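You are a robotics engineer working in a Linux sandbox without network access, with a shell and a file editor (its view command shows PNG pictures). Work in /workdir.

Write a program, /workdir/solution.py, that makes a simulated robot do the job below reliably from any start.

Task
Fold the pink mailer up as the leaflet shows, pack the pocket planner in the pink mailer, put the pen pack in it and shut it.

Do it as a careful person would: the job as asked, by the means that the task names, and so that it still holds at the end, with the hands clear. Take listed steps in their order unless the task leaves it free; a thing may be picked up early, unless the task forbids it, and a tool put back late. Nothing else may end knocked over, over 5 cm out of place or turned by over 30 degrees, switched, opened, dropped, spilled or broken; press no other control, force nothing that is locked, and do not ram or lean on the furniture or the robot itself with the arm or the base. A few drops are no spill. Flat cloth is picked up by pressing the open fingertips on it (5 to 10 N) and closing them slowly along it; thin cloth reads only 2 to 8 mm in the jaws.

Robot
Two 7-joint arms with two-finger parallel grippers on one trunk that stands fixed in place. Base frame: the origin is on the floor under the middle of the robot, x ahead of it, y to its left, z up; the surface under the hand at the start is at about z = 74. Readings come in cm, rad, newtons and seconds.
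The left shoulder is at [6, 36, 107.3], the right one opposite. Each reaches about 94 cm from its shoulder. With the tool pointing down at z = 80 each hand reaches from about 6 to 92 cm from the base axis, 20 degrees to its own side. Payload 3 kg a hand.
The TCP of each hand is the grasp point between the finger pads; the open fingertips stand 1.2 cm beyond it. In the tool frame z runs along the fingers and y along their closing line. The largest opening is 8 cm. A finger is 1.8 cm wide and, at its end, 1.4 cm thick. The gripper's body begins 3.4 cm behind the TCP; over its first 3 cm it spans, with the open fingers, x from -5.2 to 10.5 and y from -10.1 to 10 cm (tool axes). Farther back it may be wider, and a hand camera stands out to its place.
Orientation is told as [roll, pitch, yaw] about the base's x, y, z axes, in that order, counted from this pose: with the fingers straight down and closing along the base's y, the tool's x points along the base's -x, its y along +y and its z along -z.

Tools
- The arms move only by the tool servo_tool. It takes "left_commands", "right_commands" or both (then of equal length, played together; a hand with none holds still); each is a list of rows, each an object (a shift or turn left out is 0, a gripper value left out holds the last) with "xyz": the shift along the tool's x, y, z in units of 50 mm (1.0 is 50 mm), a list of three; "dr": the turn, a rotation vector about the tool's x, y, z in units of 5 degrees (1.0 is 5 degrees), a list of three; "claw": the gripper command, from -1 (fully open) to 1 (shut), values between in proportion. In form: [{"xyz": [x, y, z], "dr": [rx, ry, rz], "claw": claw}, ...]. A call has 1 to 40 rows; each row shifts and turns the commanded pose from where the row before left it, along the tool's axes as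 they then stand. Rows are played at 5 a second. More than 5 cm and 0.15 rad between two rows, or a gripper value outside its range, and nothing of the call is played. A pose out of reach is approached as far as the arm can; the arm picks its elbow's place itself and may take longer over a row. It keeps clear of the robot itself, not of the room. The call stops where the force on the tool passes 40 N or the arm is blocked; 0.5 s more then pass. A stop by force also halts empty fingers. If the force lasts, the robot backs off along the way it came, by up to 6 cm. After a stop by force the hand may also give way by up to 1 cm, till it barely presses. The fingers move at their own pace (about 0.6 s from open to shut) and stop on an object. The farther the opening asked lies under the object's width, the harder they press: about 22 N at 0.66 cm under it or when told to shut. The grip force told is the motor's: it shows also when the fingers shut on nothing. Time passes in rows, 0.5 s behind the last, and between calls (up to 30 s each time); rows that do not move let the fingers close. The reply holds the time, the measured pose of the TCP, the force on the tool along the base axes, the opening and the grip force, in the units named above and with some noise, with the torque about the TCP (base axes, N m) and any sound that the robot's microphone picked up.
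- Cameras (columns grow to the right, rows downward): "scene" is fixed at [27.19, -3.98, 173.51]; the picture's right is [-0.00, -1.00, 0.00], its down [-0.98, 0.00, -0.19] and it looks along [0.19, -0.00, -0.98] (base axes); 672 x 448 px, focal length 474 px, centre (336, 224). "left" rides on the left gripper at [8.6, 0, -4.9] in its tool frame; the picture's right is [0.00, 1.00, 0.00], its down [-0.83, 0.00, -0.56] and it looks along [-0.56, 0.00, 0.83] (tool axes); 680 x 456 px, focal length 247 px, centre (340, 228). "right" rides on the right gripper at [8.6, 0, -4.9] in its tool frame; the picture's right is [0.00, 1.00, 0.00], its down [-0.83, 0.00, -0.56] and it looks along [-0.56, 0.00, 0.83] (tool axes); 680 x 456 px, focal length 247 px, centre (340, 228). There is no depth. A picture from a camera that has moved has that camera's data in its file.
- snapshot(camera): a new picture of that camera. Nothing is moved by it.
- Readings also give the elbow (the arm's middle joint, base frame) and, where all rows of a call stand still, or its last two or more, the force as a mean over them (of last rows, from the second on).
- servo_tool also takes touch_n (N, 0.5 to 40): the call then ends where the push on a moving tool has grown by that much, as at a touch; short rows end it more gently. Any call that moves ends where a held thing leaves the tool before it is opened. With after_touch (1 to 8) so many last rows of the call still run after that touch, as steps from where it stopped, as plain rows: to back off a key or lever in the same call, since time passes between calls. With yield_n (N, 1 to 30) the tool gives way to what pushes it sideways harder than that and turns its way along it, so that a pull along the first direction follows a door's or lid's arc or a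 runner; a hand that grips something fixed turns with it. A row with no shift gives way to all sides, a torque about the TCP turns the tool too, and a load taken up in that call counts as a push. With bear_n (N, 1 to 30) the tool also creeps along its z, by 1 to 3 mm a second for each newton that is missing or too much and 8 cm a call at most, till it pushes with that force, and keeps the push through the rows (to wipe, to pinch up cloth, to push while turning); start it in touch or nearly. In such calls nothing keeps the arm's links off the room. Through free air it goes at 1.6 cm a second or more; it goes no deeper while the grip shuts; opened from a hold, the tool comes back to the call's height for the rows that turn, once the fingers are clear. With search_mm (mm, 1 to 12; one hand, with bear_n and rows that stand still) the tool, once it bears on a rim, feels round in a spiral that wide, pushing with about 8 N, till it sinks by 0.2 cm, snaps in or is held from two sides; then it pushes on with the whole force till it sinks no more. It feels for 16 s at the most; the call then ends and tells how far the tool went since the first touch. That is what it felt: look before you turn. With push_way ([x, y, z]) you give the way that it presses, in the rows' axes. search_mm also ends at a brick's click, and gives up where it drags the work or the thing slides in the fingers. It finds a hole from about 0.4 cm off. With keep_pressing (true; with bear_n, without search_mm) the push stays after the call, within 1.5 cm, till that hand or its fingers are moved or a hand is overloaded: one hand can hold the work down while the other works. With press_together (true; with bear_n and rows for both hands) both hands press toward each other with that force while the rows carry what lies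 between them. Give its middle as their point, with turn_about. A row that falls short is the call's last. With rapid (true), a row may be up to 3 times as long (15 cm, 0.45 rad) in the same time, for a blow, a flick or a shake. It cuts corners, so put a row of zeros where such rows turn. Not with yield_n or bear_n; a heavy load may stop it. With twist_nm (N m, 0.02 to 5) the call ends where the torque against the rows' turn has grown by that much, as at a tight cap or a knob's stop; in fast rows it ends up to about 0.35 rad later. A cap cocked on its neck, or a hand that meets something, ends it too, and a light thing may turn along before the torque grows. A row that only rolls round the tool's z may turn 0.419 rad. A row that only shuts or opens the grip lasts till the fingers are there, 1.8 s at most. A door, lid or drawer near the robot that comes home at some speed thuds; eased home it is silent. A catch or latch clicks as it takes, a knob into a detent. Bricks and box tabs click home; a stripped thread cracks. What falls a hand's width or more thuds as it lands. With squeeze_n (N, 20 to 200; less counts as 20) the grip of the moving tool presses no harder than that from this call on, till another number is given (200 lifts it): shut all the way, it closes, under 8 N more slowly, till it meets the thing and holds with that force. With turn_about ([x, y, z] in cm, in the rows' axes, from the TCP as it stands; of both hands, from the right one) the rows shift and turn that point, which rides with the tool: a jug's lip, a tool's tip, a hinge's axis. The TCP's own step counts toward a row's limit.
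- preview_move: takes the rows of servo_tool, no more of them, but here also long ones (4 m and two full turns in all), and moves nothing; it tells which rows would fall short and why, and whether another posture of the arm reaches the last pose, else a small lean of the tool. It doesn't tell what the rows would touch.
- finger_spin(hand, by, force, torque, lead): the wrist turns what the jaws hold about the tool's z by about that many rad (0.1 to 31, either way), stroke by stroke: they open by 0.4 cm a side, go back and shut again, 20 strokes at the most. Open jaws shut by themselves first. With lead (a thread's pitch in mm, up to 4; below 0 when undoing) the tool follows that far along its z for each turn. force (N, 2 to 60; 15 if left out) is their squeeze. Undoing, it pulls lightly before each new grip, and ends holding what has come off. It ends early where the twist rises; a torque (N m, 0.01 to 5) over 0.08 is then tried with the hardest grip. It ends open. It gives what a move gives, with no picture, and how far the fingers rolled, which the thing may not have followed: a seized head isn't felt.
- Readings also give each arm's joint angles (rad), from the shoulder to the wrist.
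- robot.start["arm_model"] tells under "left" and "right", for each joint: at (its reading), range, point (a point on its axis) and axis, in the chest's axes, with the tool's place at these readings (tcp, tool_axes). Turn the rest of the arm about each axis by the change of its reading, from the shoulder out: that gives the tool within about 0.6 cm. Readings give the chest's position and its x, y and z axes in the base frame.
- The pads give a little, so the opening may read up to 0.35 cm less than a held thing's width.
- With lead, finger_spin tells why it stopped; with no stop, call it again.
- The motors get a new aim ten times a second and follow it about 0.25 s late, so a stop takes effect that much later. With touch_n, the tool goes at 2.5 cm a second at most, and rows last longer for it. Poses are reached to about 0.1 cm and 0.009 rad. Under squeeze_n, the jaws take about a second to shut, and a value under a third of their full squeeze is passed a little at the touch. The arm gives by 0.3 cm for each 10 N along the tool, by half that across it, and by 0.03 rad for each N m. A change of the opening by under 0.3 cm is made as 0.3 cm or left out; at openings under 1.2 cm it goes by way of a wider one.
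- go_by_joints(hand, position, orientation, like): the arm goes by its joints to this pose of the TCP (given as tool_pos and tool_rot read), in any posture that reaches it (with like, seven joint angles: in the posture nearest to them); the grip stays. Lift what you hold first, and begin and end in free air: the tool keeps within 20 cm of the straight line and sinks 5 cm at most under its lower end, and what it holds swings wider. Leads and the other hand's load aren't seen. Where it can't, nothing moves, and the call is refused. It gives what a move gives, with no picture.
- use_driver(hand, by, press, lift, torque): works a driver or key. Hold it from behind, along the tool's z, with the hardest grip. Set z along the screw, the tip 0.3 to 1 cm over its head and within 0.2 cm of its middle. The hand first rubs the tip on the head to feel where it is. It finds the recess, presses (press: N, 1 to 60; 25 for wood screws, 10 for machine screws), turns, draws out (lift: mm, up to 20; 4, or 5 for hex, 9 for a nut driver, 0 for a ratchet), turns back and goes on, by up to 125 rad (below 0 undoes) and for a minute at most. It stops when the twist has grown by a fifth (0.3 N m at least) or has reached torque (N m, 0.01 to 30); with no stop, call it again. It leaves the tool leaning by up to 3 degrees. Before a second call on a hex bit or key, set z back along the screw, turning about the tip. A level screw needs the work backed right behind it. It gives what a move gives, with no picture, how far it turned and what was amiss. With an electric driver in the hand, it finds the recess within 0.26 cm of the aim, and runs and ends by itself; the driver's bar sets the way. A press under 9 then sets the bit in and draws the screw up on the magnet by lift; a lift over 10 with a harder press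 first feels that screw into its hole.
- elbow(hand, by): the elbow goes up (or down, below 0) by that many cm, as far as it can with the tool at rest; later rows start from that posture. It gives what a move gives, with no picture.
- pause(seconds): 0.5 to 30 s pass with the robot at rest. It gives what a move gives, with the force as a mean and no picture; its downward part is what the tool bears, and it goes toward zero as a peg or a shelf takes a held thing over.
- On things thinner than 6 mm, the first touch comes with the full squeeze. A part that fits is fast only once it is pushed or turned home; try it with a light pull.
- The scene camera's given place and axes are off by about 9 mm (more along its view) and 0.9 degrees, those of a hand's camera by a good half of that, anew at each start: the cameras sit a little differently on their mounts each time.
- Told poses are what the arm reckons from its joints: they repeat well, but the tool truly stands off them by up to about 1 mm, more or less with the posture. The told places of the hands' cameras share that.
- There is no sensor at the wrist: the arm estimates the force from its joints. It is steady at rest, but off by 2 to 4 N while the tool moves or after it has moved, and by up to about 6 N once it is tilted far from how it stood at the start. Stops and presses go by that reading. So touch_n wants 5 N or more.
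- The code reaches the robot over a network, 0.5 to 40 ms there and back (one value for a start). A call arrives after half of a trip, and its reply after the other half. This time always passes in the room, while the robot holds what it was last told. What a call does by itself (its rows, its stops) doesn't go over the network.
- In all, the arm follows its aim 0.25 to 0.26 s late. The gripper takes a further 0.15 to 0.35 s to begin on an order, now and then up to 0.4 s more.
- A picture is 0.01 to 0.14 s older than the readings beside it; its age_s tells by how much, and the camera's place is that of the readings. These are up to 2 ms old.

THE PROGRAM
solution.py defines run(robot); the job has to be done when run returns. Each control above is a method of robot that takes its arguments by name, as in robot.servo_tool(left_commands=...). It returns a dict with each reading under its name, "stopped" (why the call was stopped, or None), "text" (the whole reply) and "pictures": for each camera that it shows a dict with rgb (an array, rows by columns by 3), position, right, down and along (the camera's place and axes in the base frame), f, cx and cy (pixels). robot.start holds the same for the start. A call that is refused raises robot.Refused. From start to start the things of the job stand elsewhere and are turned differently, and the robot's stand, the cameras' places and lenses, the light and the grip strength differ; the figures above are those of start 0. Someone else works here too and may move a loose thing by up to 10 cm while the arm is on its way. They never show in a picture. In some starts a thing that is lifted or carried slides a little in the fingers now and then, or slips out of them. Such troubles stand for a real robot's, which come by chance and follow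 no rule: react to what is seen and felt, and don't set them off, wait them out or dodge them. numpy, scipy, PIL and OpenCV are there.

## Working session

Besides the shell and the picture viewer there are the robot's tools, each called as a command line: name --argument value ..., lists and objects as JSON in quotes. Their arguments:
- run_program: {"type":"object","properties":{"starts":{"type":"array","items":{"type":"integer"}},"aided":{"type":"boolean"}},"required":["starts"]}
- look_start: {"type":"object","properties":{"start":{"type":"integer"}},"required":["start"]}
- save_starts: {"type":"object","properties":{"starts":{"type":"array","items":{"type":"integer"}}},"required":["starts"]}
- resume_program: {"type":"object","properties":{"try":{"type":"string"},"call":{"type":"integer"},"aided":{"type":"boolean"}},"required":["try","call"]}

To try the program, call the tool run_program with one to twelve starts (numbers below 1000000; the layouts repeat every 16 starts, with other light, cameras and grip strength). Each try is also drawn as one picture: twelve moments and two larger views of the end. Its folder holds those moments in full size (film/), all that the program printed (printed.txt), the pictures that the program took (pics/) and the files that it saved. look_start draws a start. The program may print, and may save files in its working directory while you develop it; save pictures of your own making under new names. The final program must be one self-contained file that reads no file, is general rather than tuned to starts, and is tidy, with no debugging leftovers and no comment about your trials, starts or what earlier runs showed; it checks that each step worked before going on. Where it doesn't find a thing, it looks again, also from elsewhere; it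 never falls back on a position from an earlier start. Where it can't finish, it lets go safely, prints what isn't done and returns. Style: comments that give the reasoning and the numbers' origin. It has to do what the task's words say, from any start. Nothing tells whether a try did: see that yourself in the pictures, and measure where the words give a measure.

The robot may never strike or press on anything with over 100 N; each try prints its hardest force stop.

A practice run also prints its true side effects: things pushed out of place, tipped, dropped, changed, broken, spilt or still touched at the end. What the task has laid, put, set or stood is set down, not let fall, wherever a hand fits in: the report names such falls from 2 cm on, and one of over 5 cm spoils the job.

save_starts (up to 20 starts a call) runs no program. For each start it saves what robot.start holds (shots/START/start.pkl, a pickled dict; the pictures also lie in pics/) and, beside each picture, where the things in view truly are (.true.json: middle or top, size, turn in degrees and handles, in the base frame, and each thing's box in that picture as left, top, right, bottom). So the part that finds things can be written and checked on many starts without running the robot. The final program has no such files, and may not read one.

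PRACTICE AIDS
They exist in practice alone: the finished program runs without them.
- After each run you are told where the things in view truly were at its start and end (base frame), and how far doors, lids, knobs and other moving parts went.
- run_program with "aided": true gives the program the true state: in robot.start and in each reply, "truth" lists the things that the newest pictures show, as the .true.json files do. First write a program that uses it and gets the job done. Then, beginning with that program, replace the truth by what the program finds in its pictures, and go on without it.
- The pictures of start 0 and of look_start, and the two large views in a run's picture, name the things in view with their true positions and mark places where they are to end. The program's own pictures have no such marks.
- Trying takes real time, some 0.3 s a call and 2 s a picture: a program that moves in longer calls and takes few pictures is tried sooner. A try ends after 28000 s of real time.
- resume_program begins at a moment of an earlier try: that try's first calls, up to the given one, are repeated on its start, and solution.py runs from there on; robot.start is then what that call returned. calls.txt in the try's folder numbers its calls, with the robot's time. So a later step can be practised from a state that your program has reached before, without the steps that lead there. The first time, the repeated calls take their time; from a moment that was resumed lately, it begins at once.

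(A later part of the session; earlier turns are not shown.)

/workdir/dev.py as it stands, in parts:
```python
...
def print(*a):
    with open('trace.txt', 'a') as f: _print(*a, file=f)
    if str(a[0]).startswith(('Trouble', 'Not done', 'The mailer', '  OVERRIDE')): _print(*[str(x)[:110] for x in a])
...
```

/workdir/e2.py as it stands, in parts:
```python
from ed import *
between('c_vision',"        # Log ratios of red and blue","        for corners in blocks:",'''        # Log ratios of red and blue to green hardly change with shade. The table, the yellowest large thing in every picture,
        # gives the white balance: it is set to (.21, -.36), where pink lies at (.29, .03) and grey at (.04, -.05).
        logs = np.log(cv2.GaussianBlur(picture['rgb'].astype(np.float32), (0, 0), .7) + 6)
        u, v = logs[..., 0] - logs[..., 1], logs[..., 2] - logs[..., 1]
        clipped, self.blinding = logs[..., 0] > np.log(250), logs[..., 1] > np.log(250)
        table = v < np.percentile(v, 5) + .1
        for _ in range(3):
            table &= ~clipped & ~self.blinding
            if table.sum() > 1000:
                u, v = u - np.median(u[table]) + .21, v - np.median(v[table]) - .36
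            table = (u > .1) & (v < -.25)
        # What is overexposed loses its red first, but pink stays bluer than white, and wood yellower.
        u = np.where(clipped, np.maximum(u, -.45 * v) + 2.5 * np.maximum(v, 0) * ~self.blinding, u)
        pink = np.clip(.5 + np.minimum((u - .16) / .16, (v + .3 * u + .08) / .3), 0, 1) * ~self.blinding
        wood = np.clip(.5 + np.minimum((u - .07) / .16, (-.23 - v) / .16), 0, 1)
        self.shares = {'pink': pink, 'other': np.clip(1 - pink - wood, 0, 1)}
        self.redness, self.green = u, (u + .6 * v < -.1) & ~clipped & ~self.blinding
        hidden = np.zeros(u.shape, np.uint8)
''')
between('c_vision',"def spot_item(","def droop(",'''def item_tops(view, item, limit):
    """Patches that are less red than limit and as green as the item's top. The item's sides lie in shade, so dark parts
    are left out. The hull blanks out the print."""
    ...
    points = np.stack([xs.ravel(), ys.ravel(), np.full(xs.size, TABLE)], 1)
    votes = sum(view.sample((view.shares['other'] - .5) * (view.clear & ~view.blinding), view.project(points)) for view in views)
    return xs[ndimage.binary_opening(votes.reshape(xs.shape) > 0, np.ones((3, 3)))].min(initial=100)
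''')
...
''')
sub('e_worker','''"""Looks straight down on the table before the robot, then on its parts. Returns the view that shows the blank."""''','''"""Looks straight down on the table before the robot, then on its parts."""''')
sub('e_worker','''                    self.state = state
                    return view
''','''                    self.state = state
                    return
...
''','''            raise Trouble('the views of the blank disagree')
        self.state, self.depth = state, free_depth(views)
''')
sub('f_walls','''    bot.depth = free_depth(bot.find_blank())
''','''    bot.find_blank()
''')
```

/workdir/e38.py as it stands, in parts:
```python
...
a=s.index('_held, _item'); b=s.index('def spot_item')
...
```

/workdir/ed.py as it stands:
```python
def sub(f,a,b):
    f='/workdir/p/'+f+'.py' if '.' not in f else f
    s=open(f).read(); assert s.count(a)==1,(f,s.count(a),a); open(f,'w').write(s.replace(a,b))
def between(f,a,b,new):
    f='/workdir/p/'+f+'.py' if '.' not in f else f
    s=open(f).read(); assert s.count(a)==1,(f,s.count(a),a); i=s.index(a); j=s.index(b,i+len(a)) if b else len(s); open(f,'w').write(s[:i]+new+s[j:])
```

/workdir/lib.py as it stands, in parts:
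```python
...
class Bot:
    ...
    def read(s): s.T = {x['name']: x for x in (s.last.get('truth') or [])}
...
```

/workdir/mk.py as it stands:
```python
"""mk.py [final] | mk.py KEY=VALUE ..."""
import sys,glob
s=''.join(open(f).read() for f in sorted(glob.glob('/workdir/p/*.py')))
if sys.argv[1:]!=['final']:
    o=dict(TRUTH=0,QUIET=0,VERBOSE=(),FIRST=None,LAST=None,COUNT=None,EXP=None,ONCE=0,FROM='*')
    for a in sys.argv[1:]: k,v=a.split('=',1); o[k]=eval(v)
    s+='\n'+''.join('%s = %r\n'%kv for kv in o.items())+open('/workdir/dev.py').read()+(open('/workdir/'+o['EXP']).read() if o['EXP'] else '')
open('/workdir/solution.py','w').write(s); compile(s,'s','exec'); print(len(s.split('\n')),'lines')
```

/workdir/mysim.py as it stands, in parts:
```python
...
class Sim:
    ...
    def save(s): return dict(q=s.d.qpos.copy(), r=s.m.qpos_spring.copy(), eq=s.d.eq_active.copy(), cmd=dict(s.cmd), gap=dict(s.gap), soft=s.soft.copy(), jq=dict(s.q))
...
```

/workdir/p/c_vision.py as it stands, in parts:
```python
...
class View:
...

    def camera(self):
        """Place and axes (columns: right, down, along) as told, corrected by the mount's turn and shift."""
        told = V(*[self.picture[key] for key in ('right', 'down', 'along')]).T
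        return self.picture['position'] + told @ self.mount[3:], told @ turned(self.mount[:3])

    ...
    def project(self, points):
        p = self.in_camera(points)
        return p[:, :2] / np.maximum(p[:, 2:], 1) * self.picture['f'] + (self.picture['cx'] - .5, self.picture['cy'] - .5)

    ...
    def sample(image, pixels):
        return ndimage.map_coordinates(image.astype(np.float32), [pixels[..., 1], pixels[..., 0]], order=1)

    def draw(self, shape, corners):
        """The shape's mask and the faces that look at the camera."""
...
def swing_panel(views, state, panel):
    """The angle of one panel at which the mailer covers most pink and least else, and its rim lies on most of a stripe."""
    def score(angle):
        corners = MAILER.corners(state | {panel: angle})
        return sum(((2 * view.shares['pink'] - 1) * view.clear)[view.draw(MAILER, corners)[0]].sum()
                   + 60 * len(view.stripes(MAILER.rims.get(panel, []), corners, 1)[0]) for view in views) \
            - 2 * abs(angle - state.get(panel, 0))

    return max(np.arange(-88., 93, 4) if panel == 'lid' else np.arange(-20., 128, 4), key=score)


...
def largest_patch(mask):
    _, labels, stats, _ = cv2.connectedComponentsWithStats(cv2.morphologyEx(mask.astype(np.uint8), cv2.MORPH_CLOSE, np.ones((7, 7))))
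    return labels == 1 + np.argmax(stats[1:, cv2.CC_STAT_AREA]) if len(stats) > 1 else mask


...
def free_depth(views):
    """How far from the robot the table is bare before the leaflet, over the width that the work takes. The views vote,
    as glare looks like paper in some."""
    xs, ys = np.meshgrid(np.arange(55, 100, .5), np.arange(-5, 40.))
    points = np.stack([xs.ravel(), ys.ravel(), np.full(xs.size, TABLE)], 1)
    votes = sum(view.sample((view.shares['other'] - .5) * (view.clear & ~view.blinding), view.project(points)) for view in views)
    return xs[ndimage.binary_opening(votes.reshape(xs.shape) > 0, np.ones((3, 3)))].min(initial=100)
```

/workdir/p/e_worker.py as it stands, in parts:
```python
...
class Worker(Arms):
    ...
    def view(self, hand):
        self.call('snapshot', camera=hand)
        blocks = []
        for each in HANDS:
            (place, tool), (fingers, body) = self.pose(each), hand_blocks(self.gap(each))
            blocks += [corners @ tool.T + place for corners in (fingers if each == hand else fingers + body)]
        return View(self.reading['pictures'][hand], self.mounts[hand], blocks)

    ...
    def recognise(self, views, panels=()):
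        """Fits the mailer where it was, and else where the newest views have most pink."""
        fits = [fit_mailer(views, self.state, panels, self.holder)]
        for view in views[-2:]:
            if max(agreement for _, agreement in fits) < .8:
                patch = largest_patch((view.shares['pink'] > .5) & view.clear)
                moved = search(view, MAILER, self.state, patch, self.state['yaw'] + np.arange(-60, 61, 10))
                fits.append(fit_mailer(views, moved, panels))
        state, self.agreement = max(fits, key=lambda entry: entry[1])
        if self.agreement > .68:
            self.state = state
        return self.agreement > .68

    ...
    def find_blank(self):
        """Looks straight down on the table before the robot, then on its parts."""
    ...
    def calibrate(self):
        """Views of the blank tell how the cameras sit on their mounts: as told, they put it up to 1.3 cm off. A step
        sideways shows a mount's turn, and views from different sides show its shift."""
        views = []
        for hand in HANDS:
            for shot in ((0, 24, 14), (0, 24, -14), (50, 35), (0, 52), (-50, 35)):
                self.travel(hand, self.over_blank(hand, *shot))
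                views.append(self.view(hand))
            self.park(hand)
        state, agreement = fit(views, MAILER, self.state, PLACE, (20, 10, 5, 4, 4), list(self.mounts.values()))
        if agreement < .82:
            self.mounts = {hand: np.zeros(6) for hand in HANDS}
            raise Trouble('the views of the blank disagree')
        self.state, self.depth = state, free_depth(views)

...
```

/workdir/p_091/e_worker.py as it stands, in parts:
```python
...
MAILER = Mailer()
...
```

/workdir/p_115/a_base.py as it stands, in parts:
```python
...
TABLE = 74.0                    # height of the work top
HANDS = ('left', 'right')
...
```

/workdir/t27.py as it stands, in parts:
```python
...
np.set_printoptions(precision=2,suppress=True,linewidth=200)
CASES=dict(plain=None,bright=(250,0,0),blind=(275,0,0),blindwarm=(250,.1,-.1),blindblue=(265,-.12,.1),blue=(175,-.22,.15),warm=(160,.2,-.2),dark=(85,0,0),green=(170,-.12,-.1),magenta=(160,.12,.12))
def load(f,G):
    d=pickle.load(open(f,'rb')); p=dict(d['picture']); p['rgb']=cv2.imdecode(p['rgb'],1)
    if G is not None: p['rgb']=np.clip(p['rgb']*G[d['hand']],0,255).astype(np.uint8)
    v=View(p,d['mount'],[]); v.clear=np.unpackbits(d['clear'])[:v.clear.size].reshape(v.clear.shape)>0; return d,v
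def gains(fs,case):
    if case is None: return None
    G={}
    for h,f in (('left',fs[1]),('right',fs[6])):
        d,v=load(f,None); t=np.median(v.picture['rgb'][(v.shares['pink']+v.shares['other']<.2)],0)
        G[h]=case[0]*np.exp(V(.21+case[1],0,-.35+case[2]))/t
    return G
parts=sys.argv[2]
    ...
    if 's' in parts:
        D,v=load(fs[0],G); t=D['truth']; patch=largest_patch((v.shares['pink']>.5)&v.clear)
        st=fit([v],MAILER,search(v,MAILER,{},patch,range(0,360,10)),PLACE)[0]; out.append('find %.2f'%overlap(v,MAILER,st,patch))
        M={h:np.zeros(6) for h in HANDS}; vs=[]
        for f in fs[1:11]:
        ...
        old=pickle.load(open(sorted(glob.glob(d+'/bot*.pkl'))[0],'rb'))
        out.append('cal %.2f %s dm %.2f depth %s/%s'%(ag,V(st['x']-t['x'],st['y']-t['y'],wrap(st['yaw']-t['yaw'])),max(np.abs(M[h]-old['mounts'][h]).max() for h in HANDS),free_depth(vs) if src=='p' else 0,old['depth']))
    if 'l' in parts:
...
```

View /workdir/v/a.png

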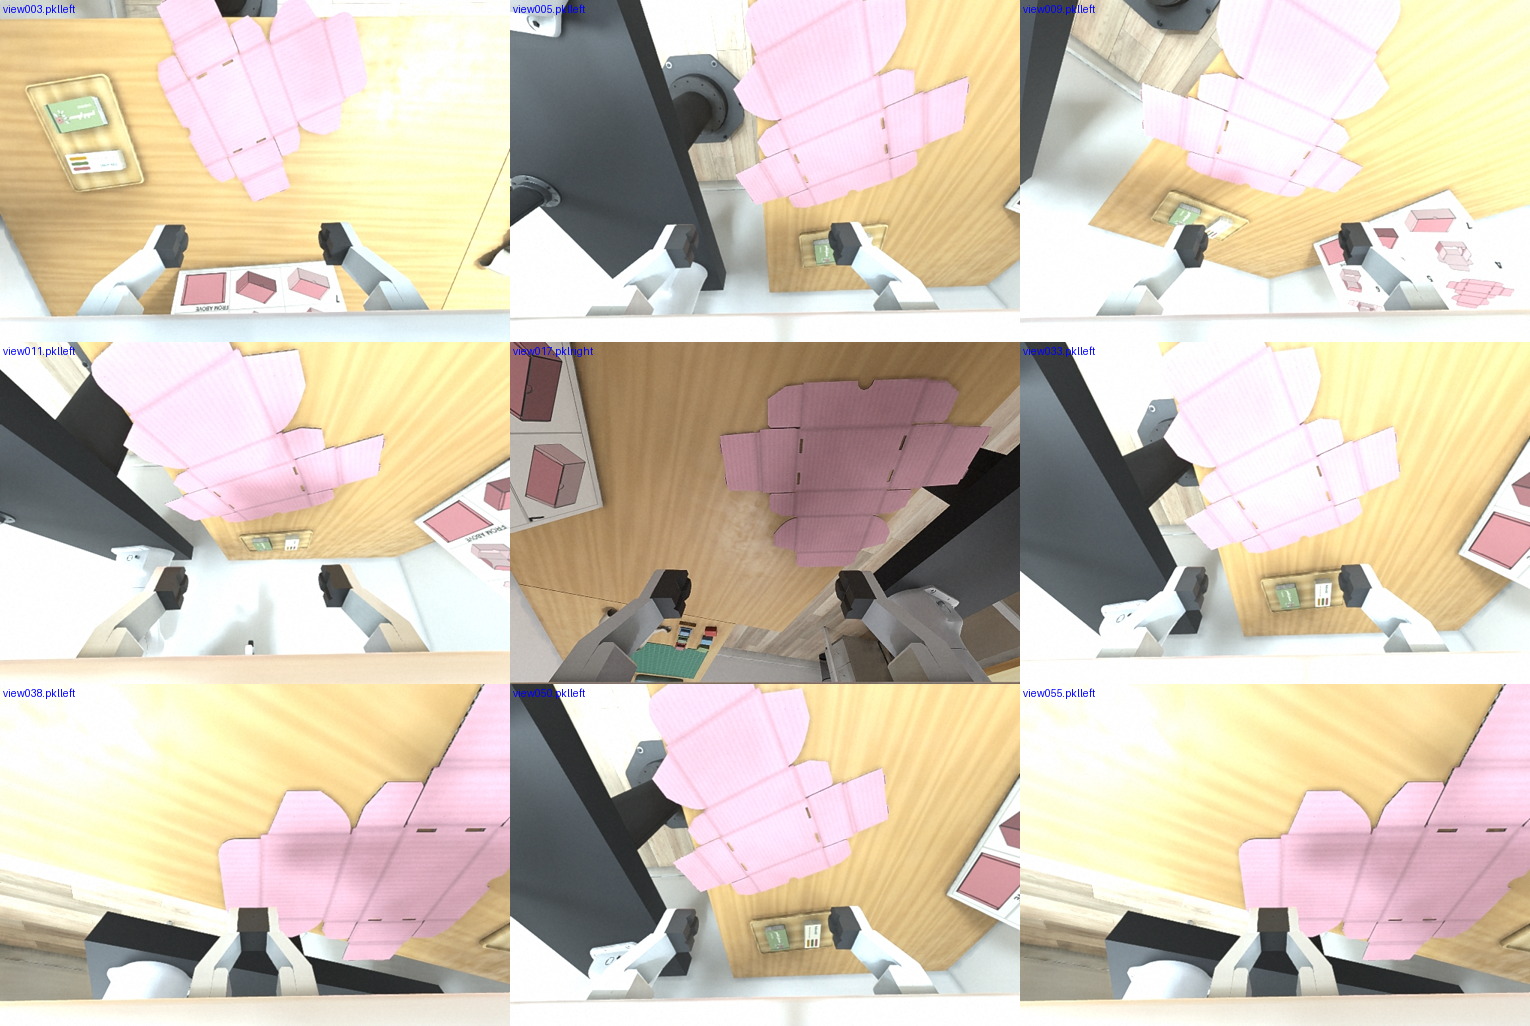

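```bash
cd /workdir; cat > e3.py <<'E'
from ed import *
between('c_vision',"        # Log ratios of red and blue","        for corners in blocks:",'''        # Log ratios of red and blue to green hardly change with shade. The table, the yellowest large thing in every picture,
        # gives the white balance: it is set to (.21, -.36), where pink lies at (.29, .03) and grey at (.04, -.05).
        logs = np.log(cv2.GaussianBlur(picture['rgb'].astype(np.float32), (0, 0), .7) + 6)
        u, v = logs[..., 0] - logs[..., 1], logs[..., 2] - logs[..., 1]
        full_red, self.blinding, full_blue = np.moveaxis(logs > np.log(250), 2, 0)
        table = v < np.percentile(v, 5) + .1
        for _ in range(3):
            table &= ~full_red & ~self.blinding
            if table.sum() > 1000:
                u, v = u - np.median(u[table]) + .21, v - np.median(v[table]) - .36
            table = (u > .1) & (v < -.25)
        # What is overexposed loses its red first, but pink stays bluer than white, and wood yellower.
        u = np.where(full_red, np.maximum(u, -.45 * v) + 2.5 * np.maximum(v, 0) * ~self.blinding, u)
        self.redness, self.green = u, (u + .6 * v < -.1) & ~full_red
        # Where the mailer has lost its blue too, it is nearly white, and only the wood's yellow sets it off.
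        burnt = ndimage.binary_erosion(full_red & full_blue & ~self.blinding, iterations=2).sum() > 500
        u = np.where(full_red, np.maximum(u, .25), u) if burnt else u * ~self.blinding
        pink = np.clip(.5 + np.minimum((u - .16) / .16, (v + .3 * u + .08) / .3), 0, 1)
        wood = np.clip(.5 + np.minimum((u - .07) / .16, (-.23 - v) / .16), 0, 1)
        self.shares, hidden = {'pink': pink, 'other': np.clip(1 - pink - wood, 0, 1)}, np.zeros(u.shape, np.uint8)
''')
sub('c_vision','''    def camera(self):''','''    def vote(self, colour):
        """From -1 to 1, whether each pixel has this colour; 0 where a hand or glare hides it."""
        return (2 * self.shares[colour] - 1) * (self.clear & ~self.blinding)

    def camera(self):''')
sub('c_vision',"((2 * view.shares['pink'] - 1) * view.clear)[view.draw(MAILER, corners)[0]].sum()","vote[view.draw(MAILER, corners)[0]].sum()")
sub('c_vision',"corners, 1)[0]) for view in views) \\","corners, 1)[0]) for view, vote in votes) \\")
sub('c_vision',"    return max(np.arange(-88.","    votes = [(view, view.vote('pink')) for view in views]\n    return max(np.arange(-88.")
sub('c_vision',"view.sample((view.shares['other'] - .5) * (view.clear & ~view.blinding), view.project(points))","view.sample(view.vote('other'), view.project(points))")
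s=open('p/e_worker.py').read().replace("largest_patch((view.shares['pink'] > .5) & view.clear)","largest_patch(view.vote('pink') > 0)"); open('p/e_worker.py','w').write(s)
sub('t27.py',"largest_patch((v.shares['pink']>.5)&v.clear)","largest_patch(v.vote('pink')>0)")
sub('t27.py',"bright=(250,0,0),blind=(275,0,0),blindwarm=(250,.1,-.1),blindblue=(265,-.12,.1)","bright=(215,0,0),blind=(235,-.05,.03),blindwarm=(220,.1,-.1),blindblue=(230,-.12,.1)")
E
python e3.py; python t27.py 121_start1013 slc plain; (python t27.py 113_start129 si plain,bright,blind,blindwarm,blindblue > o1.txt 2>&1) & (python t27.py 113_start130 si plain,bright,blind,blindwarm,blindblue > o2.txt 2>&1); wait; cat o1.txt o2.txt
```

```text
121_start1013 plain agree 0.55 0.59 find 0.94 cal 0.88 [ 0.06 -0.14 -0.09] dm 1.42 depth 89.0/76.5 
   look 33 the front wall 0.60 [-0.22 -0.35  0.13] [-1. -5.] 
   look 50 the front wall 0.61 [-0.37 -0.26  0.04] [-0. -1.] 
   look 67 the front wall 0.55 [-0.32 -0.32  0.06] [-0. -1.] 
   look 84 the front wall 0.59 [-0.34 -0.27  0.03] [-0. -2.] 
   confirm 38 the front wall 0.17 [-0.07  0.8  -0.28] 
   confirm 39 the front wall 0.63 [-0.3  -0.67 -0.15] 
   confirm 55 the front wall 0.14 [ 0.06  0.8  -0.2 ] 
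   confirm 56 the front wall 0.63 [-0.33 -0.66 -0.15] 
   confirm 72 the front wall 0.14 [-0.12  0.75 -0.28] 
   confirm 73 the front wall 0.64 [-0.31 -0.66 -0.15] 
   confirm 89 the front wall 0.14 [ 0.07  0.75 -0.15] 
   confirm 90 the front wall 0.62 [-0.32 -0.66 -0.14]
113_start129 plain find 0.97 cal 0.95 [0.01 0.05 0.01] dm 0.02 depth 91.5/90.0 droop 0/19 droop 0/13
113_start129 bright find 0.97 cal 0.93 [0.01 0.07 0.  ] dm 0.15 depth 91.5/90.0 droop 0/19 droop 0/13
113_start129 blind find 0.97 cal 0.91 [0.02 0.07 0.01] dm 0.26 depth 59.0/90.0 droop 0/19 droop 0/13
113_start129 blindwarm find 0.95 cal 0.82 [-0.02 -0.02  0.04] dm 0.40 depth 92.0/90.0 droop 0/19 droop 0/13
113_start129 blindblue find 0.97 cal 0.89 [ 0.01  0.06 -0.04] dm 0.31 depth 91.5/90.0 droop 0/19 NONE419p droop 1/13
113_start130 plain find 0.98 cal 0.95 [-0.13  0.05 -0.18] dm 0.01 depth 78.0/78.0 droop 0/19 droop 0/13
113_start130 bright find 0.98 cal 0.95 [-0.13  0.04 -0.17] dm 0.12 depth 78.0/78.0 droop 0/19 droop 0/13
113_start130 blind find 0.98 cal 0.93 [-0.13  0.04 -0.19] dm 0.11 depth 78.5/78.0 droop 0/19 droop 0/13
113_start130 blindwarm find 0.97 cal 0.76 [-0.14 -0.02 -0.19] dm 0.40 depth 78.5/78.0 droop 0/19 droop 0/13
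113_start130 blindblue find 0.98 cal 0.91 [-0.14  0.05 -0.16] dm 0.16 depth 78.5/78.0 droop 0/19 droop 0/13
```

```bash
cd /workdir; cat > t29.py <<'E'
import sys; sys.argv=['','none','s']; exec(open('t27.py').read())
from PIL import Image
ims=[]
for d,c in (('113_start129','plain'),('113_start129','blind'),('113_start130','plain'),('113_start125','plain'),('113_start127','plain'),('113_start132','plain'),('113_start133','plain'),('121_start1013','plain')):
    fs=sorted(glob.glob('runs/'+d+'/view*.pkl')); G=gains(fs,CASES[c]); M=pickle.load(open(sorted(glob.glob('runs/'+d+'/bot*.pkl'))[0],'rb'))['mounts']; vs=[]
    for f in fs[1:11]: D,v=load(f,G); v.mount=M[D['hand']]; vs.append(v)
    xs, ys = np.meshgrid(np.arange(55, 100, .5), np.arange(-5, 40.)); points = np.stack([xs.ravel(), ys.ravel(), np.full(xs.size, TABLE)], 1)
    votes = sum(view.sample(view.vote('other'), view.project(points)) for view in vs).reshape(xs.shape)
    o=np.stack([np.clip(votes,0,5)*51,(np.abs(votes)<.01)*128,np.clip(-votes,0,10)*25],-1).astype(np.uint8)
    ims.append(cv2.resize(o,(360,360),interpolation=0)); print(d,c,free_depth(vs))
Image.fromarray(np.vstack([np.hstack(ims[:4]),np.hstack(ims[4:])])).save('v/a.png')
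E
python t29.py
```

```text
113_start129 plain 91.5
113_start129 blind 62.5
113_start130 plain 78.0
113_start125 plain 95.0
113_start127 plain 89.5
113_start132 plain 85.5
113_start133 plain 89.0
121_start1013 plain 89.0
```

View /workdir/v/a.png

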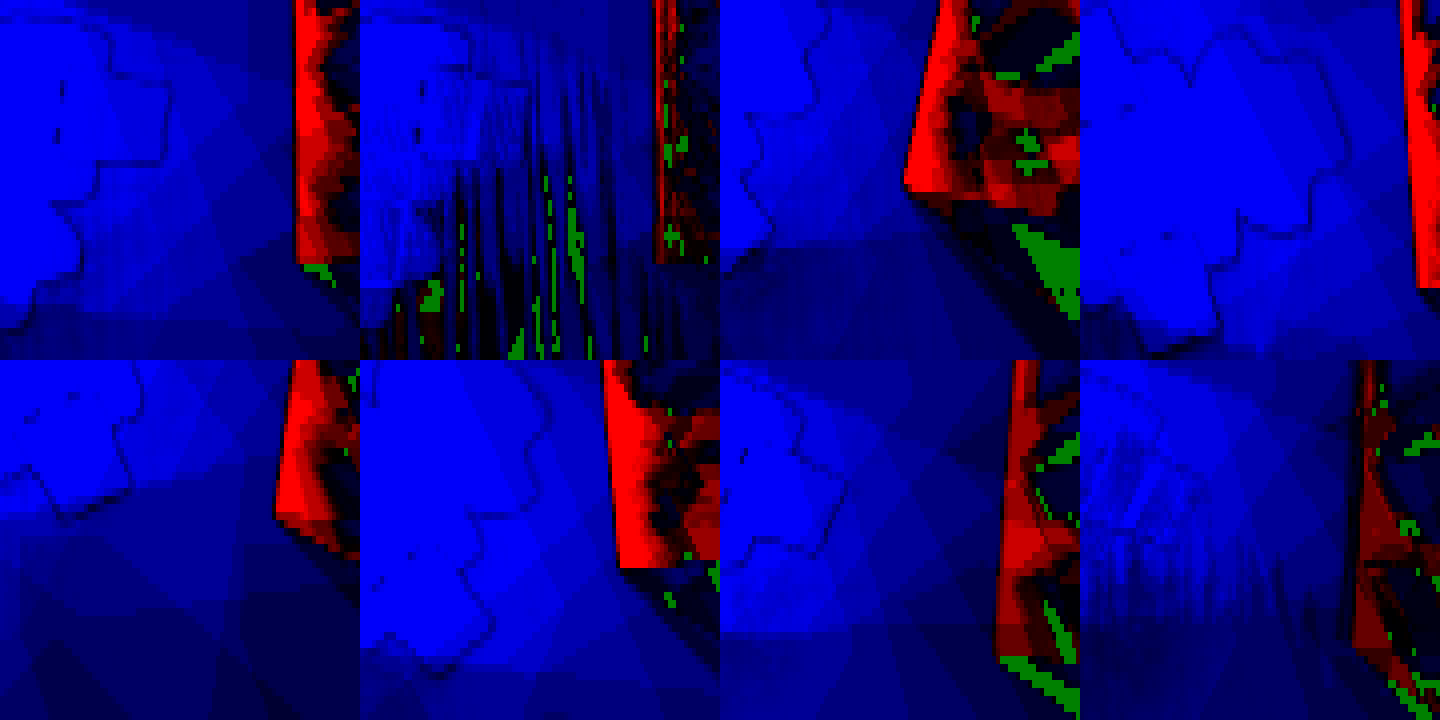

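```bash
cd /workdir; cat > e4.py <<'E'
from ed import *
sub('c_vision',"votes.reshape(xs.shape) > 0","votes.reshape(xs.shape) > .8")
sub('e_worker','''"""Looks straight down on the table before the robot, then on its parts."""''','''"""Looks straight down on the table before the robot, then on its parts. Returns the view that shows the blank."""''')
sub('e_worker','''                    self.state = state
                    return
''','''                    self.state = state
                    return view
''')
sub('e_worker','''        self.state, self.depth = state, free_depth(views)
''','''        self.state = state
        return views
''')
sub('e_worker','''views from different sides show its shift."""''','''views from different sides show its shift. Returns the views."""''')
sub('f_walls','''    bot.find_blank()
    bot.calibrate()
''','''    bot.depth = free_depth([bot.find_blank(), *bot.calibrate()])
''')
sub('e_worker',"if agreement < .82:","if agreement < .78:")
sub('t27.py',"free_depth(vs) if","free_depth(vs+[v0]) if")
sub('t27.py',"D,v=load(fs[0],G); t=D['truth'];","D,v=load(fs[0],G); v0=v; t=D['truth'];")
sub('t27.py',"M={h:np.zeros(6) for h in HANDS}; vs=[]","M={h:np.zeros(6) for h in HANDS}; vs=[]; v0.mount=M['left']")
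E
python e4.py; python mk.py TRUTH=2 QUIET=0
```

```text
1616 lines
```

run_program --starts '[1013,218]' --aided true

```text
start 1013: the program ran to its end; ended at 865 s after 485 calls; force stops 2, the hardest at 40 N; side effects: none; picture: runs/122_start1013/film.png
truly, at the start (base frame, cm): pink mailer middle [49.0, 5.9, 74.1], turned 23.0 degrees; pocket planner middle [49.8, -25.6, 75.2], turned -81.0 degrees; pink mailer inside top [48.9, 6.2, 74.3], turned 23.0 degrees; pen pack middle [59.5, -24.4, 75.2], turned -86.0 degrees; pink mailer right back ear middle [55.8, 17.7, 74.1], turned to 0.0 degrees (shut 90.0, open 0.0); pink mailer right wall top middle [62.9, 11.8, 74.1], turned to 0.0 degrees (shut 90.0, open 0.0); pink mailer right outer wall middle [59.9, 10.5, 74.1], turned to -0.0 degrees (shut 90.0, open 0.0); pink mailer right inner wall middle [65.9, 13.1, 74.1], turned to 0.0 degrees (shut 90.0, open 0.0); order tray middle [54.6, -25.0, 74.5], turned -83.0 degrees; pink mailer right lid wing middle [51.5, 25.0, 74.1], turned to 0.0 degrees (shut 90.0, open 0.0); pink mailer right front ear middle [62.3, 2.6, 74.1], turned to -0.0 degrees (shut 90.0, open 0.0); pink mailer back wall middle [45.7, 13.6, 74.1], turned to -0.0 degrees (shut 90.0, open 0.0); pink mailer lid middle [42.5, 21.1, 74.1], turned to -0.0 degrees (shut 90.0, open 0.0); pink mailer front wall middle [52.3, -1.8, 74.1], turned to 0.0 degrees (shut 90.0, open 0.0); pink mailer tuck flap middle [39.4, 28.3, 74.1], turned to -0.0 degrees (shut 90.0, open 0.0); pink mailer left back ear middle [35.8, 9.1, 74.1], turned to 0.0 degrees (shut 90.0, open 0.0)
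truly, at the end (base frame, cm): order tray middle [54.6, -25.0, 74.5], turned -83.0 degrees; pink mailer left wall top middle [54.7, -2.9, 80.1], turned to 87.2 degrees (shut 90.0, open 0.0); pink mailer left outer wall middle [54.7, -3.2, 77.1], turned to 89.5 degrees (shut 90.0, open 0.0); pink mailer left lid wing middle [54.6, -2.0, 77.7], turned to 92.7 degrees (shut 90.0, open 0.0); pink mailer left inner wall middle [54.7, -2.5, 77.2], turned to 92.1 degrees (shut 90.0, open 0.0); pink mailer right wall top middle [54.4, 14.1, 80.0], turned to 94.3 degrees (shut 90.0, open 0.0); pink mailer right outer wall middle [54.4, 14.5, 77.1], turned to 89.6 degrees (shut 90.0, open 0.0); pink mailer right inner wall middle [54.4, 13.8, 77.1], turned to 85.0 degrees (shut 90.0, open 0.0); pink mailer right lid wing middle [54.3, 13.1, 77.7], turned to 94.7 degrees (shut 90.0, open 0.0); pink mailer lid middle [54.5, 5.6, 79.9], turned to 90.7 degrees (shut 90.0, open 0.0)
truly, parts that move: pink mailer right back ear turns from 90 (shut) to 0 (open) degrees: 0 at the start, -22.7 to 155.5 on the way, 89.5 at the end; pink mailer right wall top turns from 90 (shut) to 0 (open) degrees: 0 at the start, 0 to 95.1 on the way, 94.3 at the end; pink mailer right outer wall turns from 90 (shut) to 0 (open) degrees: -0 at the start, -0.9 to 90.5 on the way, 89.6 at the end; pink mailer right inner wall turns from 90 (shut) to 0 (open) degrees: 0 at the start, 0 to 95.1 on the way, 85 at the end; pink mailer right lid wing turns from 90 (shut) to 0 (open) degrees: 0 at the start, 0 to 161.1 on the way, 94.7 at the end; pink mailer right front ear turns from 90 (shut) to 0 (open) degrees: -0 at the start, -18.3 to 158.1 on the way, 89.5 at the end; pink mailer back wall turns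 from 90 (shut) to 0 (open) degrees: -0 at the start, -0 to 146.2 on the way, 91 at the end; pink mailer lid turns from 90 (shut) to 0 (open) degrees: -0 at the start, -88.7 to 90.7 on the way, 90.7 at the end
The mailer is folded, packed and shut.

start 218: the program ran to its end; ended at 886 s after 489 calls; force stops 2, the hardest at 40 N; side effects: none; picture: runs/122_start218/film.png
truly, at the start (base frame, cm): pink mailer middle [65.7, 7.9, 74.1], turned -154.0 degrees; pocket planner middle [62.0, -34.5, 75.2], turned -61.0 degrees; pink mailer inside top [65.9, 7.5, 74.3], turned -154.0 degrees; pen pack middle [70.8, -30.0, 75.2], turned -66.0 degrees; pink mailer right front ear middle [52.3, 10.6, 74.1], turned to -0.0 degrees (shut 90.0, open 0.0); pink mailer front wall middle [62.1, 15.4, 74.1], turned to 0.0 degrees (shut 90.0, open 0.0); pink mailer right outer wall middle [55.1, 2.8, 74.1], turned to -0.0 degrees (shut 90.0, open 0.0); pink mailer right wall top middle [52.1, 1.4, 74.1], turned to 0.0 degrees (shut 90.0, open 0.0); pink mailer right inner wall middle [49.2, 0.0, 74.1], turned to 0.0 degrees (shut 90.0, open 0.0); order tray middle [66.3, -32.3, 74.5], turned -63.0 degrees; pink mailer right back ear middle [59.5, -4.2, 74.1], turned to 0.0 degrees (shut 90.0, open 0.0); pink mailer left front ear middle [71.9, 20.0, 74.1], turned to -0.0 degrees (shut 90.0, open 0.0); pink mailer back wall middle [69.3, 0.4, 74.1], turned to -0.0 degrees (shut 90.0, open 0.0); pink mailer left outer wall middle [76.3, 13.0, 74.1], turned to -0.0 degrees (shut 90.0, open 0.0); pink mailer right lid wing middle [64.0, -11.3, 74.1], turned to 0.0 degrees (shut 90.0, open 0.0); pink mailer left wall top middle [79.3, 14.4, 74.1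], turned to 0.0 degrees (shut 90.0, open 0.0)
truly, at the end (base frame, cm): order tray middle [66.3, -32.3, 74.5], turned -63.0 degrees; pink mailer left wall top middle [54.7, -3.7, 80.1], turned to 89.1 degrees (shut 90.0, open 0.0); pink mailer left outer wall middle [54.7, -4.0, 77.1], turned to 89.5 degrees (shut 90.0, open 0.0); pink mailer left inner wall middle [54.7, -3.3, 77.2], turned to 90.2 degrees (shut 90.0, open 0.0); pink mailer left lid wing middle [54.6, -2.7, 77.7], turned to 95.6 degrees (shut 90.0, open 0.0); pink mailer right wall top middle [54.7, 13.4, 80.1], turned to 90.1 degrees (shut 90.0, open 0.0); pink mailer right outer wall middle [54.7, 13.7, 77.1], turned to 89.5 degrees (shut 90.0, open 0.0); pink mailer lid middle [54.7, 4.8, 79.9], turned to 90.7 degrees (shut 90.0, open 0.0); pink mailer right inner wall middle [54.7, 13.0, 77.2], turned to 89.2 degrees (shut 90.0, open 0.0); pink mailer right lid wing middle [54.7, 12.4, 77.7], turned to 92.6 degrees (shut 90.0, open 0.0)
truly, parts that move: pink mailer right front ear turns from 90 (shut) to 0 (open) degrees: -0 at the start, -17.3 to 158.8 on the way, 89.5 at the end; pink mailer front wall turns from 90 (shut) to 0 (open) degrees: 0 at the start, -19.6 to 144.4 on the way, 89.3 at the end; pink mailer right outer wall turns from 90 (shut) to 0 (open) degrees: -0 at the start, -1 to 90.4 on the way, 89.5 at the end; pink mailer right wall top turns from 90 (shut) to 0 (open) degrees: 0 at the start, 0 to 92.7 on the way, 90.1 at the end; pink mailer right inner wall turns from 90 (shut) to 0 (open) degrees: 0 at the start, 0 to 109.4 on the way, 89.2 at the end; pink mailer right back ear turns from 90 (shut) to 0 (open) degrees: 0 at the start, -22.7 to 157 on the way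, 89.5 at the end; pink mailer left front ear turns from 90 (shut) to 0 (open) degrees: -0 at the start, -17.3 to 158.8 on the way, 89.5 at the end; pink mailer back wall turns from 90 (shut) to 0 (open) degrees: -0 at the start, -0.3 to 146.1 on the way, 91.1 at the end
Trouble while raising the front wall: stopped in row 32 (left hand): the force on the tool passed its limit at
The mailer is folded, packed and shut.
```

```bash
cd /workdir; grep -h -v "^  item\|droop" runs/122_start1013/trace.txt | grep "look\|confirm\|NOTE.*STOP" | cut -c1-150; echo; head -24 runs/122_start218/trace.txt | cut -c1-200; sed -n 28,75p runs/122_start218/calls.txt | cut -c1-100 | tr '\n' ';'; (python t27.py '113_start12[59]' lci plain,blind > o1.txt 2>&1) & (python t27.py '113_start13[03]' lci plain,blindwarm > o2.txt 2>&1); wait; cat o1.txt o2.txt
```

```text
  NOTE 42 STOP stopped in row 6 (left hand): the force on the tool changed by as much as was asked; the c
  NOTE 44 STOP stopped in row 8 (right hand): the force on the tool changed by as much as was asked; the 
  NOTE 65 STOP stopped in row 9 (left hand): the force on the tool changed by as much as was asked; the c
  NOTE 67 STOP stopped in row 8 (right hand): the force on the tool changed by as much as was asked; the 
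  look 179 True [-0.07  0.13 -0.11] b+ 92/87
  look 181 True [-0.04  0.08  0.01] f+ -1/-6
  look 188 True [-0.06  0.   -0.05] f+ 94/89
  look 208 True [-0.07 -0.23 -0.09] b- 94/88
  look 217 True [-0.13 -0.12  0.01] f- 95/89
  look 253 True [-0.09  0.01 -0.16] L 4/-1
  NOTE 275 STOP stopped in row 6 (right hand): the force on the tool passed its limit at 40 N (the reading
  NOTE 276 STOP stopped in row 2 (right hand): the force on the tool passed its limit at 40 N (the reading

  item 29 pocket planner [-0.1  0.1 -0. ] -1
  item 31 pen pack [-0.1  0.1 -0. ] -0
finding the things #1-31  depth 98.5 18.0 [-0.34  0.25 -0.14 -0.06  0.33 -0.17] [ 0.82 -0.7   0.28 -0.    0.18 -0.72]
  NOTE 47 STOP stopped in row 9 (right hand): the force on the tool changed by as much as was asked; the 
  NOTE 49 STOP stopped in row 32 (left hand): the force on the tool passed its limit at 40 N (the reading
raising the front wall #32-49 
Trouble while raising the front wall: stopped in row 32 (left hand): the force on the tool passed its limit at 40 N (the readings are from after the stop); the commanded pose is now the measured one.
  NOTE 72 STOP stopped in row 9 (right hand): the force on the tool changed by as much as was asked; the 
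raising the front wall #56-109 F=70
raising the back wall #110-133 F=89 B=69
creasing the walls #134-164 f+=-5 F=84 b+=-9 f-=-5 B=85 b-=-9
  REFUSED 176 go_by_joints was refused: it found no way there; nothing moved  [38.75 31.19 86.82] [-2.    1.08  1.37  2.89 -1.04  0.6  -0.99] [-0.   -0.61 -1.44] [-1.82  0.93  1.63  2.62 -0.63  0.84 -
  look 183 True [-0.13  0.05 -0.  ] b+ 94/88
folding the left back ear #165-183 F=90 b+=88 B=77
  look 192 True [-0.14 -0.06 -0.1 ] f+ 96/89
folding the left front ear #184-192 f+=89
  look 212 True [-0.06  0.04  0.07] b- 93/89
folding the right back ear #193-212 b-=89
folding the right front ear #213-221 f-=89
  NOTE 248 STOP stopped in row 6 (left hand): the force on the tool passed its limit at 40 N (the readings
  NOTE 258 heard: click, click
folding the left side wall #222-263 O+=90 T+=89 I+=90 B=88
  look 267 True [-0.16 -0.2  -0.17] L 4/-1
  NOTE 290 heard: click, click
28 41.5 s go_by_joints;29 41.5 s snapshot;30 43.5 s go_by_joints;31 43.5 s snapshot;32 45.5 s go_by_joints;33 47.1 s go_by_joints;34 48.6 s go_by_joints;35 48.7 s snapshot;36 52.3 s go_by_joints;37 53.8 s servo_tool;38 55.5 s go_by_joints;39 57.1 s go_by_joints;40 58.7 s servo_tool;41 58.7 s snapshot;42 58.8 s snapshot;43 60.4 s servo_tool;44 61.4 s servo_tool;45 63.7 s servo_tool;46 64.5 s servo_tool;47 66.9 s servo_tool;48 67.7 s servo_tool;49 74.5 s servo_tool;50 75.8 s servo_tool;51 77.3 s servo_tool;52 79.5 s servo_tool;53 80.8 s servo_tool;54 82.3 s servo_tool;55 84.5 s servo_tool;56 86.5 s go_by_joints;57 88.0 s servo_tool;58 90.9 s go_by_joints;59 92.2 s servo_tool;60 92.2 s snapshot;61 96.2 s go_by_joints;62 97.6 s servo_tool;63 99.3 s go_by_joints;64 101.0 s go_by_joints;65 102.7 s servo_tool;66 102.8 s snapshot;67 102.8 s snapshot;68 104.4 s servo_tool;69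 105.3 s servo_tool;70 107.7 s servo_tool;71 108.4 s servo_tool;72 110.9 s servo_tool;73 111.7 s servo_tool;74 116.4 s servo_tool;75 117.6 s servo_tool;113_start125 plain agree 0.06 0.92 
   look 56 the front wall 0.06 [ -3.88  11.43 -12.26] [88. 91.] 
   confirm 296 ding the wings 0.72 [ 0.04 -0.42  0.14] 
   confirm 319 sing the wings 0.87 [ 0.18 -0.59  0.37] droop 0/19 droop 0/13 
   confirm 468 aising the lid 0.89 [ 0.13 -0.5   0.23]
113_start125 blind agree 0.07 0.89 
   look 56 the front wall 0.07 [ -4.35   5.58 -12.07] [ -0. 102.] 
   look 79 the front wall 0.66 [-0.02 -0.08 -0.06] [ 1. -0.] 
   look 207 right back ear 0.88 [-0.05 -0.48  0.02] [-0.  1.  6.] NONE29p 
   confirm 41 the front wall 0.52 [-0.3  -0.24  0.24] 
   confirm 91 the front wall 0.00 [-0.17 -0.25 -0.01] 
   confirm 319 sing the wings 0.88 [ 0.11 -0.46  0.26] droop 0/19 NONE402p droop 0/13 
   confirm 468 aising the lid 0.91 [ 0.08 -0.4   0.18]
113_start129 plain agree 0.85 0.92 
   confirm 336 sing the wings 0.70 [ 0.37  0.41 -0.23] droop 0/19 droop 0/13
113_start129 blind agree 0.76 0.92 
   confirm 336 sing the wings 0.71 [ 0.37  0.42 -0.22] droop 0/19 droop 0/13
113_start130 plain agree 0.81 0.93 droop 0/19 droop 0/13
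113_start130 blindwarm agree 0.61 0.92 
   look 35 the front wall 0.74 [-0.18 -0.06 -0.01] [20. -0.] 
   look 84 the front wall 0.61 [-0.07 -0.04  0.1 ] [-0.] 
   look 87  the back wall 0.69 [-0.1  -0.06  0.08] [-1.  0.] 
   confirm 40 the front wall 0.13 [ 0.08 -0.22 -0.07] 
   confirm 62 the front wall 0.22 [ 0.12 -0.21 -0.09] 
   confirm 69 the front wall 0.05 [0.11 0.46 0.5 ] droop 0/19 droop 0/13
113_start133 plain agree 0.86 0.92 droop 0/18 droop 0/14
113_start133 blindwarm agree 0.03 0.72 
   look 33 the front wall 0.03 [ 0.19  0.27 -0.09] [118.  72.] 
   look 55 the front wall 0.03 [-0.66 -1.05  0.83] [118.  84.] 
   look 78 the front wall 0.03 [-0.95  0.59  0.57] [ 88. 122.] 
   look 106 the front wall 0.26 [-0.04  0.09 -0.07] [1.] 
   look 109  the back wall 0.28 [-0.1   0.02 -0.06] [  0. 123.] 
   look 160 sing the walls 0.64 [-0.13 -0.16 -0.04] [-1. -0.  1.] 
   look 164  left back ear 0.68 [-0.14 -0.18 -0.05] [-0.  1. -1.] 
   look 179  left back ear 0.38 [-0.39 -0.01 -0.26] [ 2. -0.  4.] 
   look 181 left front ear 0.45 [-0.44  0.16 -0.27] [ 1.  1. -2.] 
   look 188 left front ear 0.24 [-0.28  0.16 -0.25] [13.  7.  6.] 
   look 190 right back ear 0.59 [-0.14  0.1  -0.16] [-0.  3.] 
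   look 200 right back ear 0.62 [-0.12 -0.15  0.02] [-3.  5.  0.] 
   look 208 right back ear 0.57 [-0.13 -0.17  0.06] [0. 1. 7.] 
   look 210 ight front ear 0.68 [-0.17 -0.18  0.2 ] [-0.  1. -0.] 
   look 273 ight side wall 0.49 [-0.14 -0.07  0.12] [-0.  1.] 
   confirm 38 the front wall 0.18 [ 0.21 -0.13 -0.06] 
   confirm 39 the front wall 0.12 [-0.52  0.13  0.15] 
   confirm 61 the front wall 0.06 [-0.45  0.22 -0.58] 
   confirm 62 the front wall 0.00 [-0.05 -0.    0.06] 
   confirm 83 the front wall 0.21 [-0.33 -0.06 -0.01] 
   confirm 91 the front wall 0.00 [-0.09 -0.02  0.  ] droop 1/18 droop 0/14
```

```bash
cd /workdir; cat > e5.py <<'E'
from ed import *
between('c_vision',"        table = v < np.percentile(v, 5) + .1","        self.redness, self.green",'''        table = v < np.percentile(v, 3) + .1
        for _ in range(3):
            for ratio, goal, valid in ((u, .21, table & ~self.blinding & ~full_red), (v, -.36, table & ~self.blinding)):
                if valid.sum() > 1000:
                    ratio += goal - np.median(ratio[valid])
            table = ((u > .1) | full_red) & (v < -.25)
        # What is overexposed loses its red first, but pink stays bluer than grey, and wood yellower.
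        u = np.where(full_red, np.maximum(u, -.45 * v) + 3 * np.maximum(v + .07, 0) * ~self.blinding, u)
''')
sub('c_vision',"grey at (.04, -.05)","grey at (.04, -.1)")
E
python e5.py; cat > t30.py <<'E'
import sys; A=sys.argv[1:]; sys.argv=['','none','s']; exec(open('t27.py').read())
from PIL import Image
ims=[]
for a in A:
    d,c,n=a.split(':'); fs=sorted(glob.glob('runs/'+d+'/view*.pkl')); G=gains(fs,CASES[c]); D,v=load('runs/%s/view%03d.pkl'%(d,int(n)),G)
    o=np.stack([v.shares['pink'],v.blinding*.5,v.shares['other']],-1)*255
    ims.append(cv2.resize(np.vstack([v.picture['rgb'],o.astype(np.uint8)]),None,fx=.6,fy=.6,interpolation=cv2.INTER_AREA))
Image.fromarray(np.hstack(ims)).save('v/a.png')
E
python t30.py 113_start125:blind:91 113_start133:blindwarm:33 113_start133:blindwarm:188 113_start130:blindwarm:69;  (python t27.py '113_start12[5]' lci plain,blind > o1.txt 2>&1) & (python t27.py '113_start13[03]' lci blindwarm > o2.txt 2>&1); wait; cat o1.txt o2.txt
```

```text
113_start125 plain agree 0.06 0.93 
   look 56 the front wall 0.06 [ -3.88  11.43 -12.26] [88. 91.] 
   confirm 296 ding the wings 0.72 [ 0.04 -0.42  0.14] 
   confirm 319 sing the wings 0.87 [ 0.18 -0.59  0.37] droop 0/19 droop 0/13 
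   confirm 468 aising the lid 0.89 [ 0.13 -0.5   0.23]
113_start125 blind agree 0.06 0.91 
   look 56 the front wall 0.06 [ -3.72   6.01 -12.97] [ -0. 104.] 
   look 79 the front wall 0.66 [-0.02 -0.08 -0.05] [ 1. -0.] 
   look 207 right back ear 0.92 [-0.05 -0.46  0.03] [-0.  1.  6.] NONE29p 
   confirm 41 the front wall 0.52 [-0.3  -0.25  0.24] 
   confirm 91 the front wall 0.33 [-0.11 -0.14 -0.01] 
   confirm 319 sing the wings 0.90 [ 0.13 -0.48  0.27] droop 0/19 droop 0/13 
   confirm 468 aising the lid 0.91 [ 0.1  -0.43  0.19]
113_start130 blindwarm agree 0.81 0.92 droop 0/19 droop 0/13
113_start133 blindwarm agree 0.27 0.86 
   look 33 the front wall 0.28 [-0.21 -0.07 -0.06] [82.  0.] 
   look 55 the front wall 0.28 [-0.09 -0.11  0.04] [-3. -1.] 
   look 78 the front wall 0.27 [-0.19  0.   -0.01] [-0.  0.] 
   look 106 the front wall 0.40 [-0.04  0.09 -0.05] [1.] 
   look 109  the back wall 0.34 [-0.17  0.18 -0.05] [ 1. -0.] 
   confirm 38 the front wall 0.52 [ 0.22 -0.07  0.09] 
   confirm 61 the front wall 0.47 [-0.14 -0.22 -0.04] 
   confirm 91 the front wall 0.43 [-0.16 -0.28 -0.05] droop 1/18 droop 0/14
```

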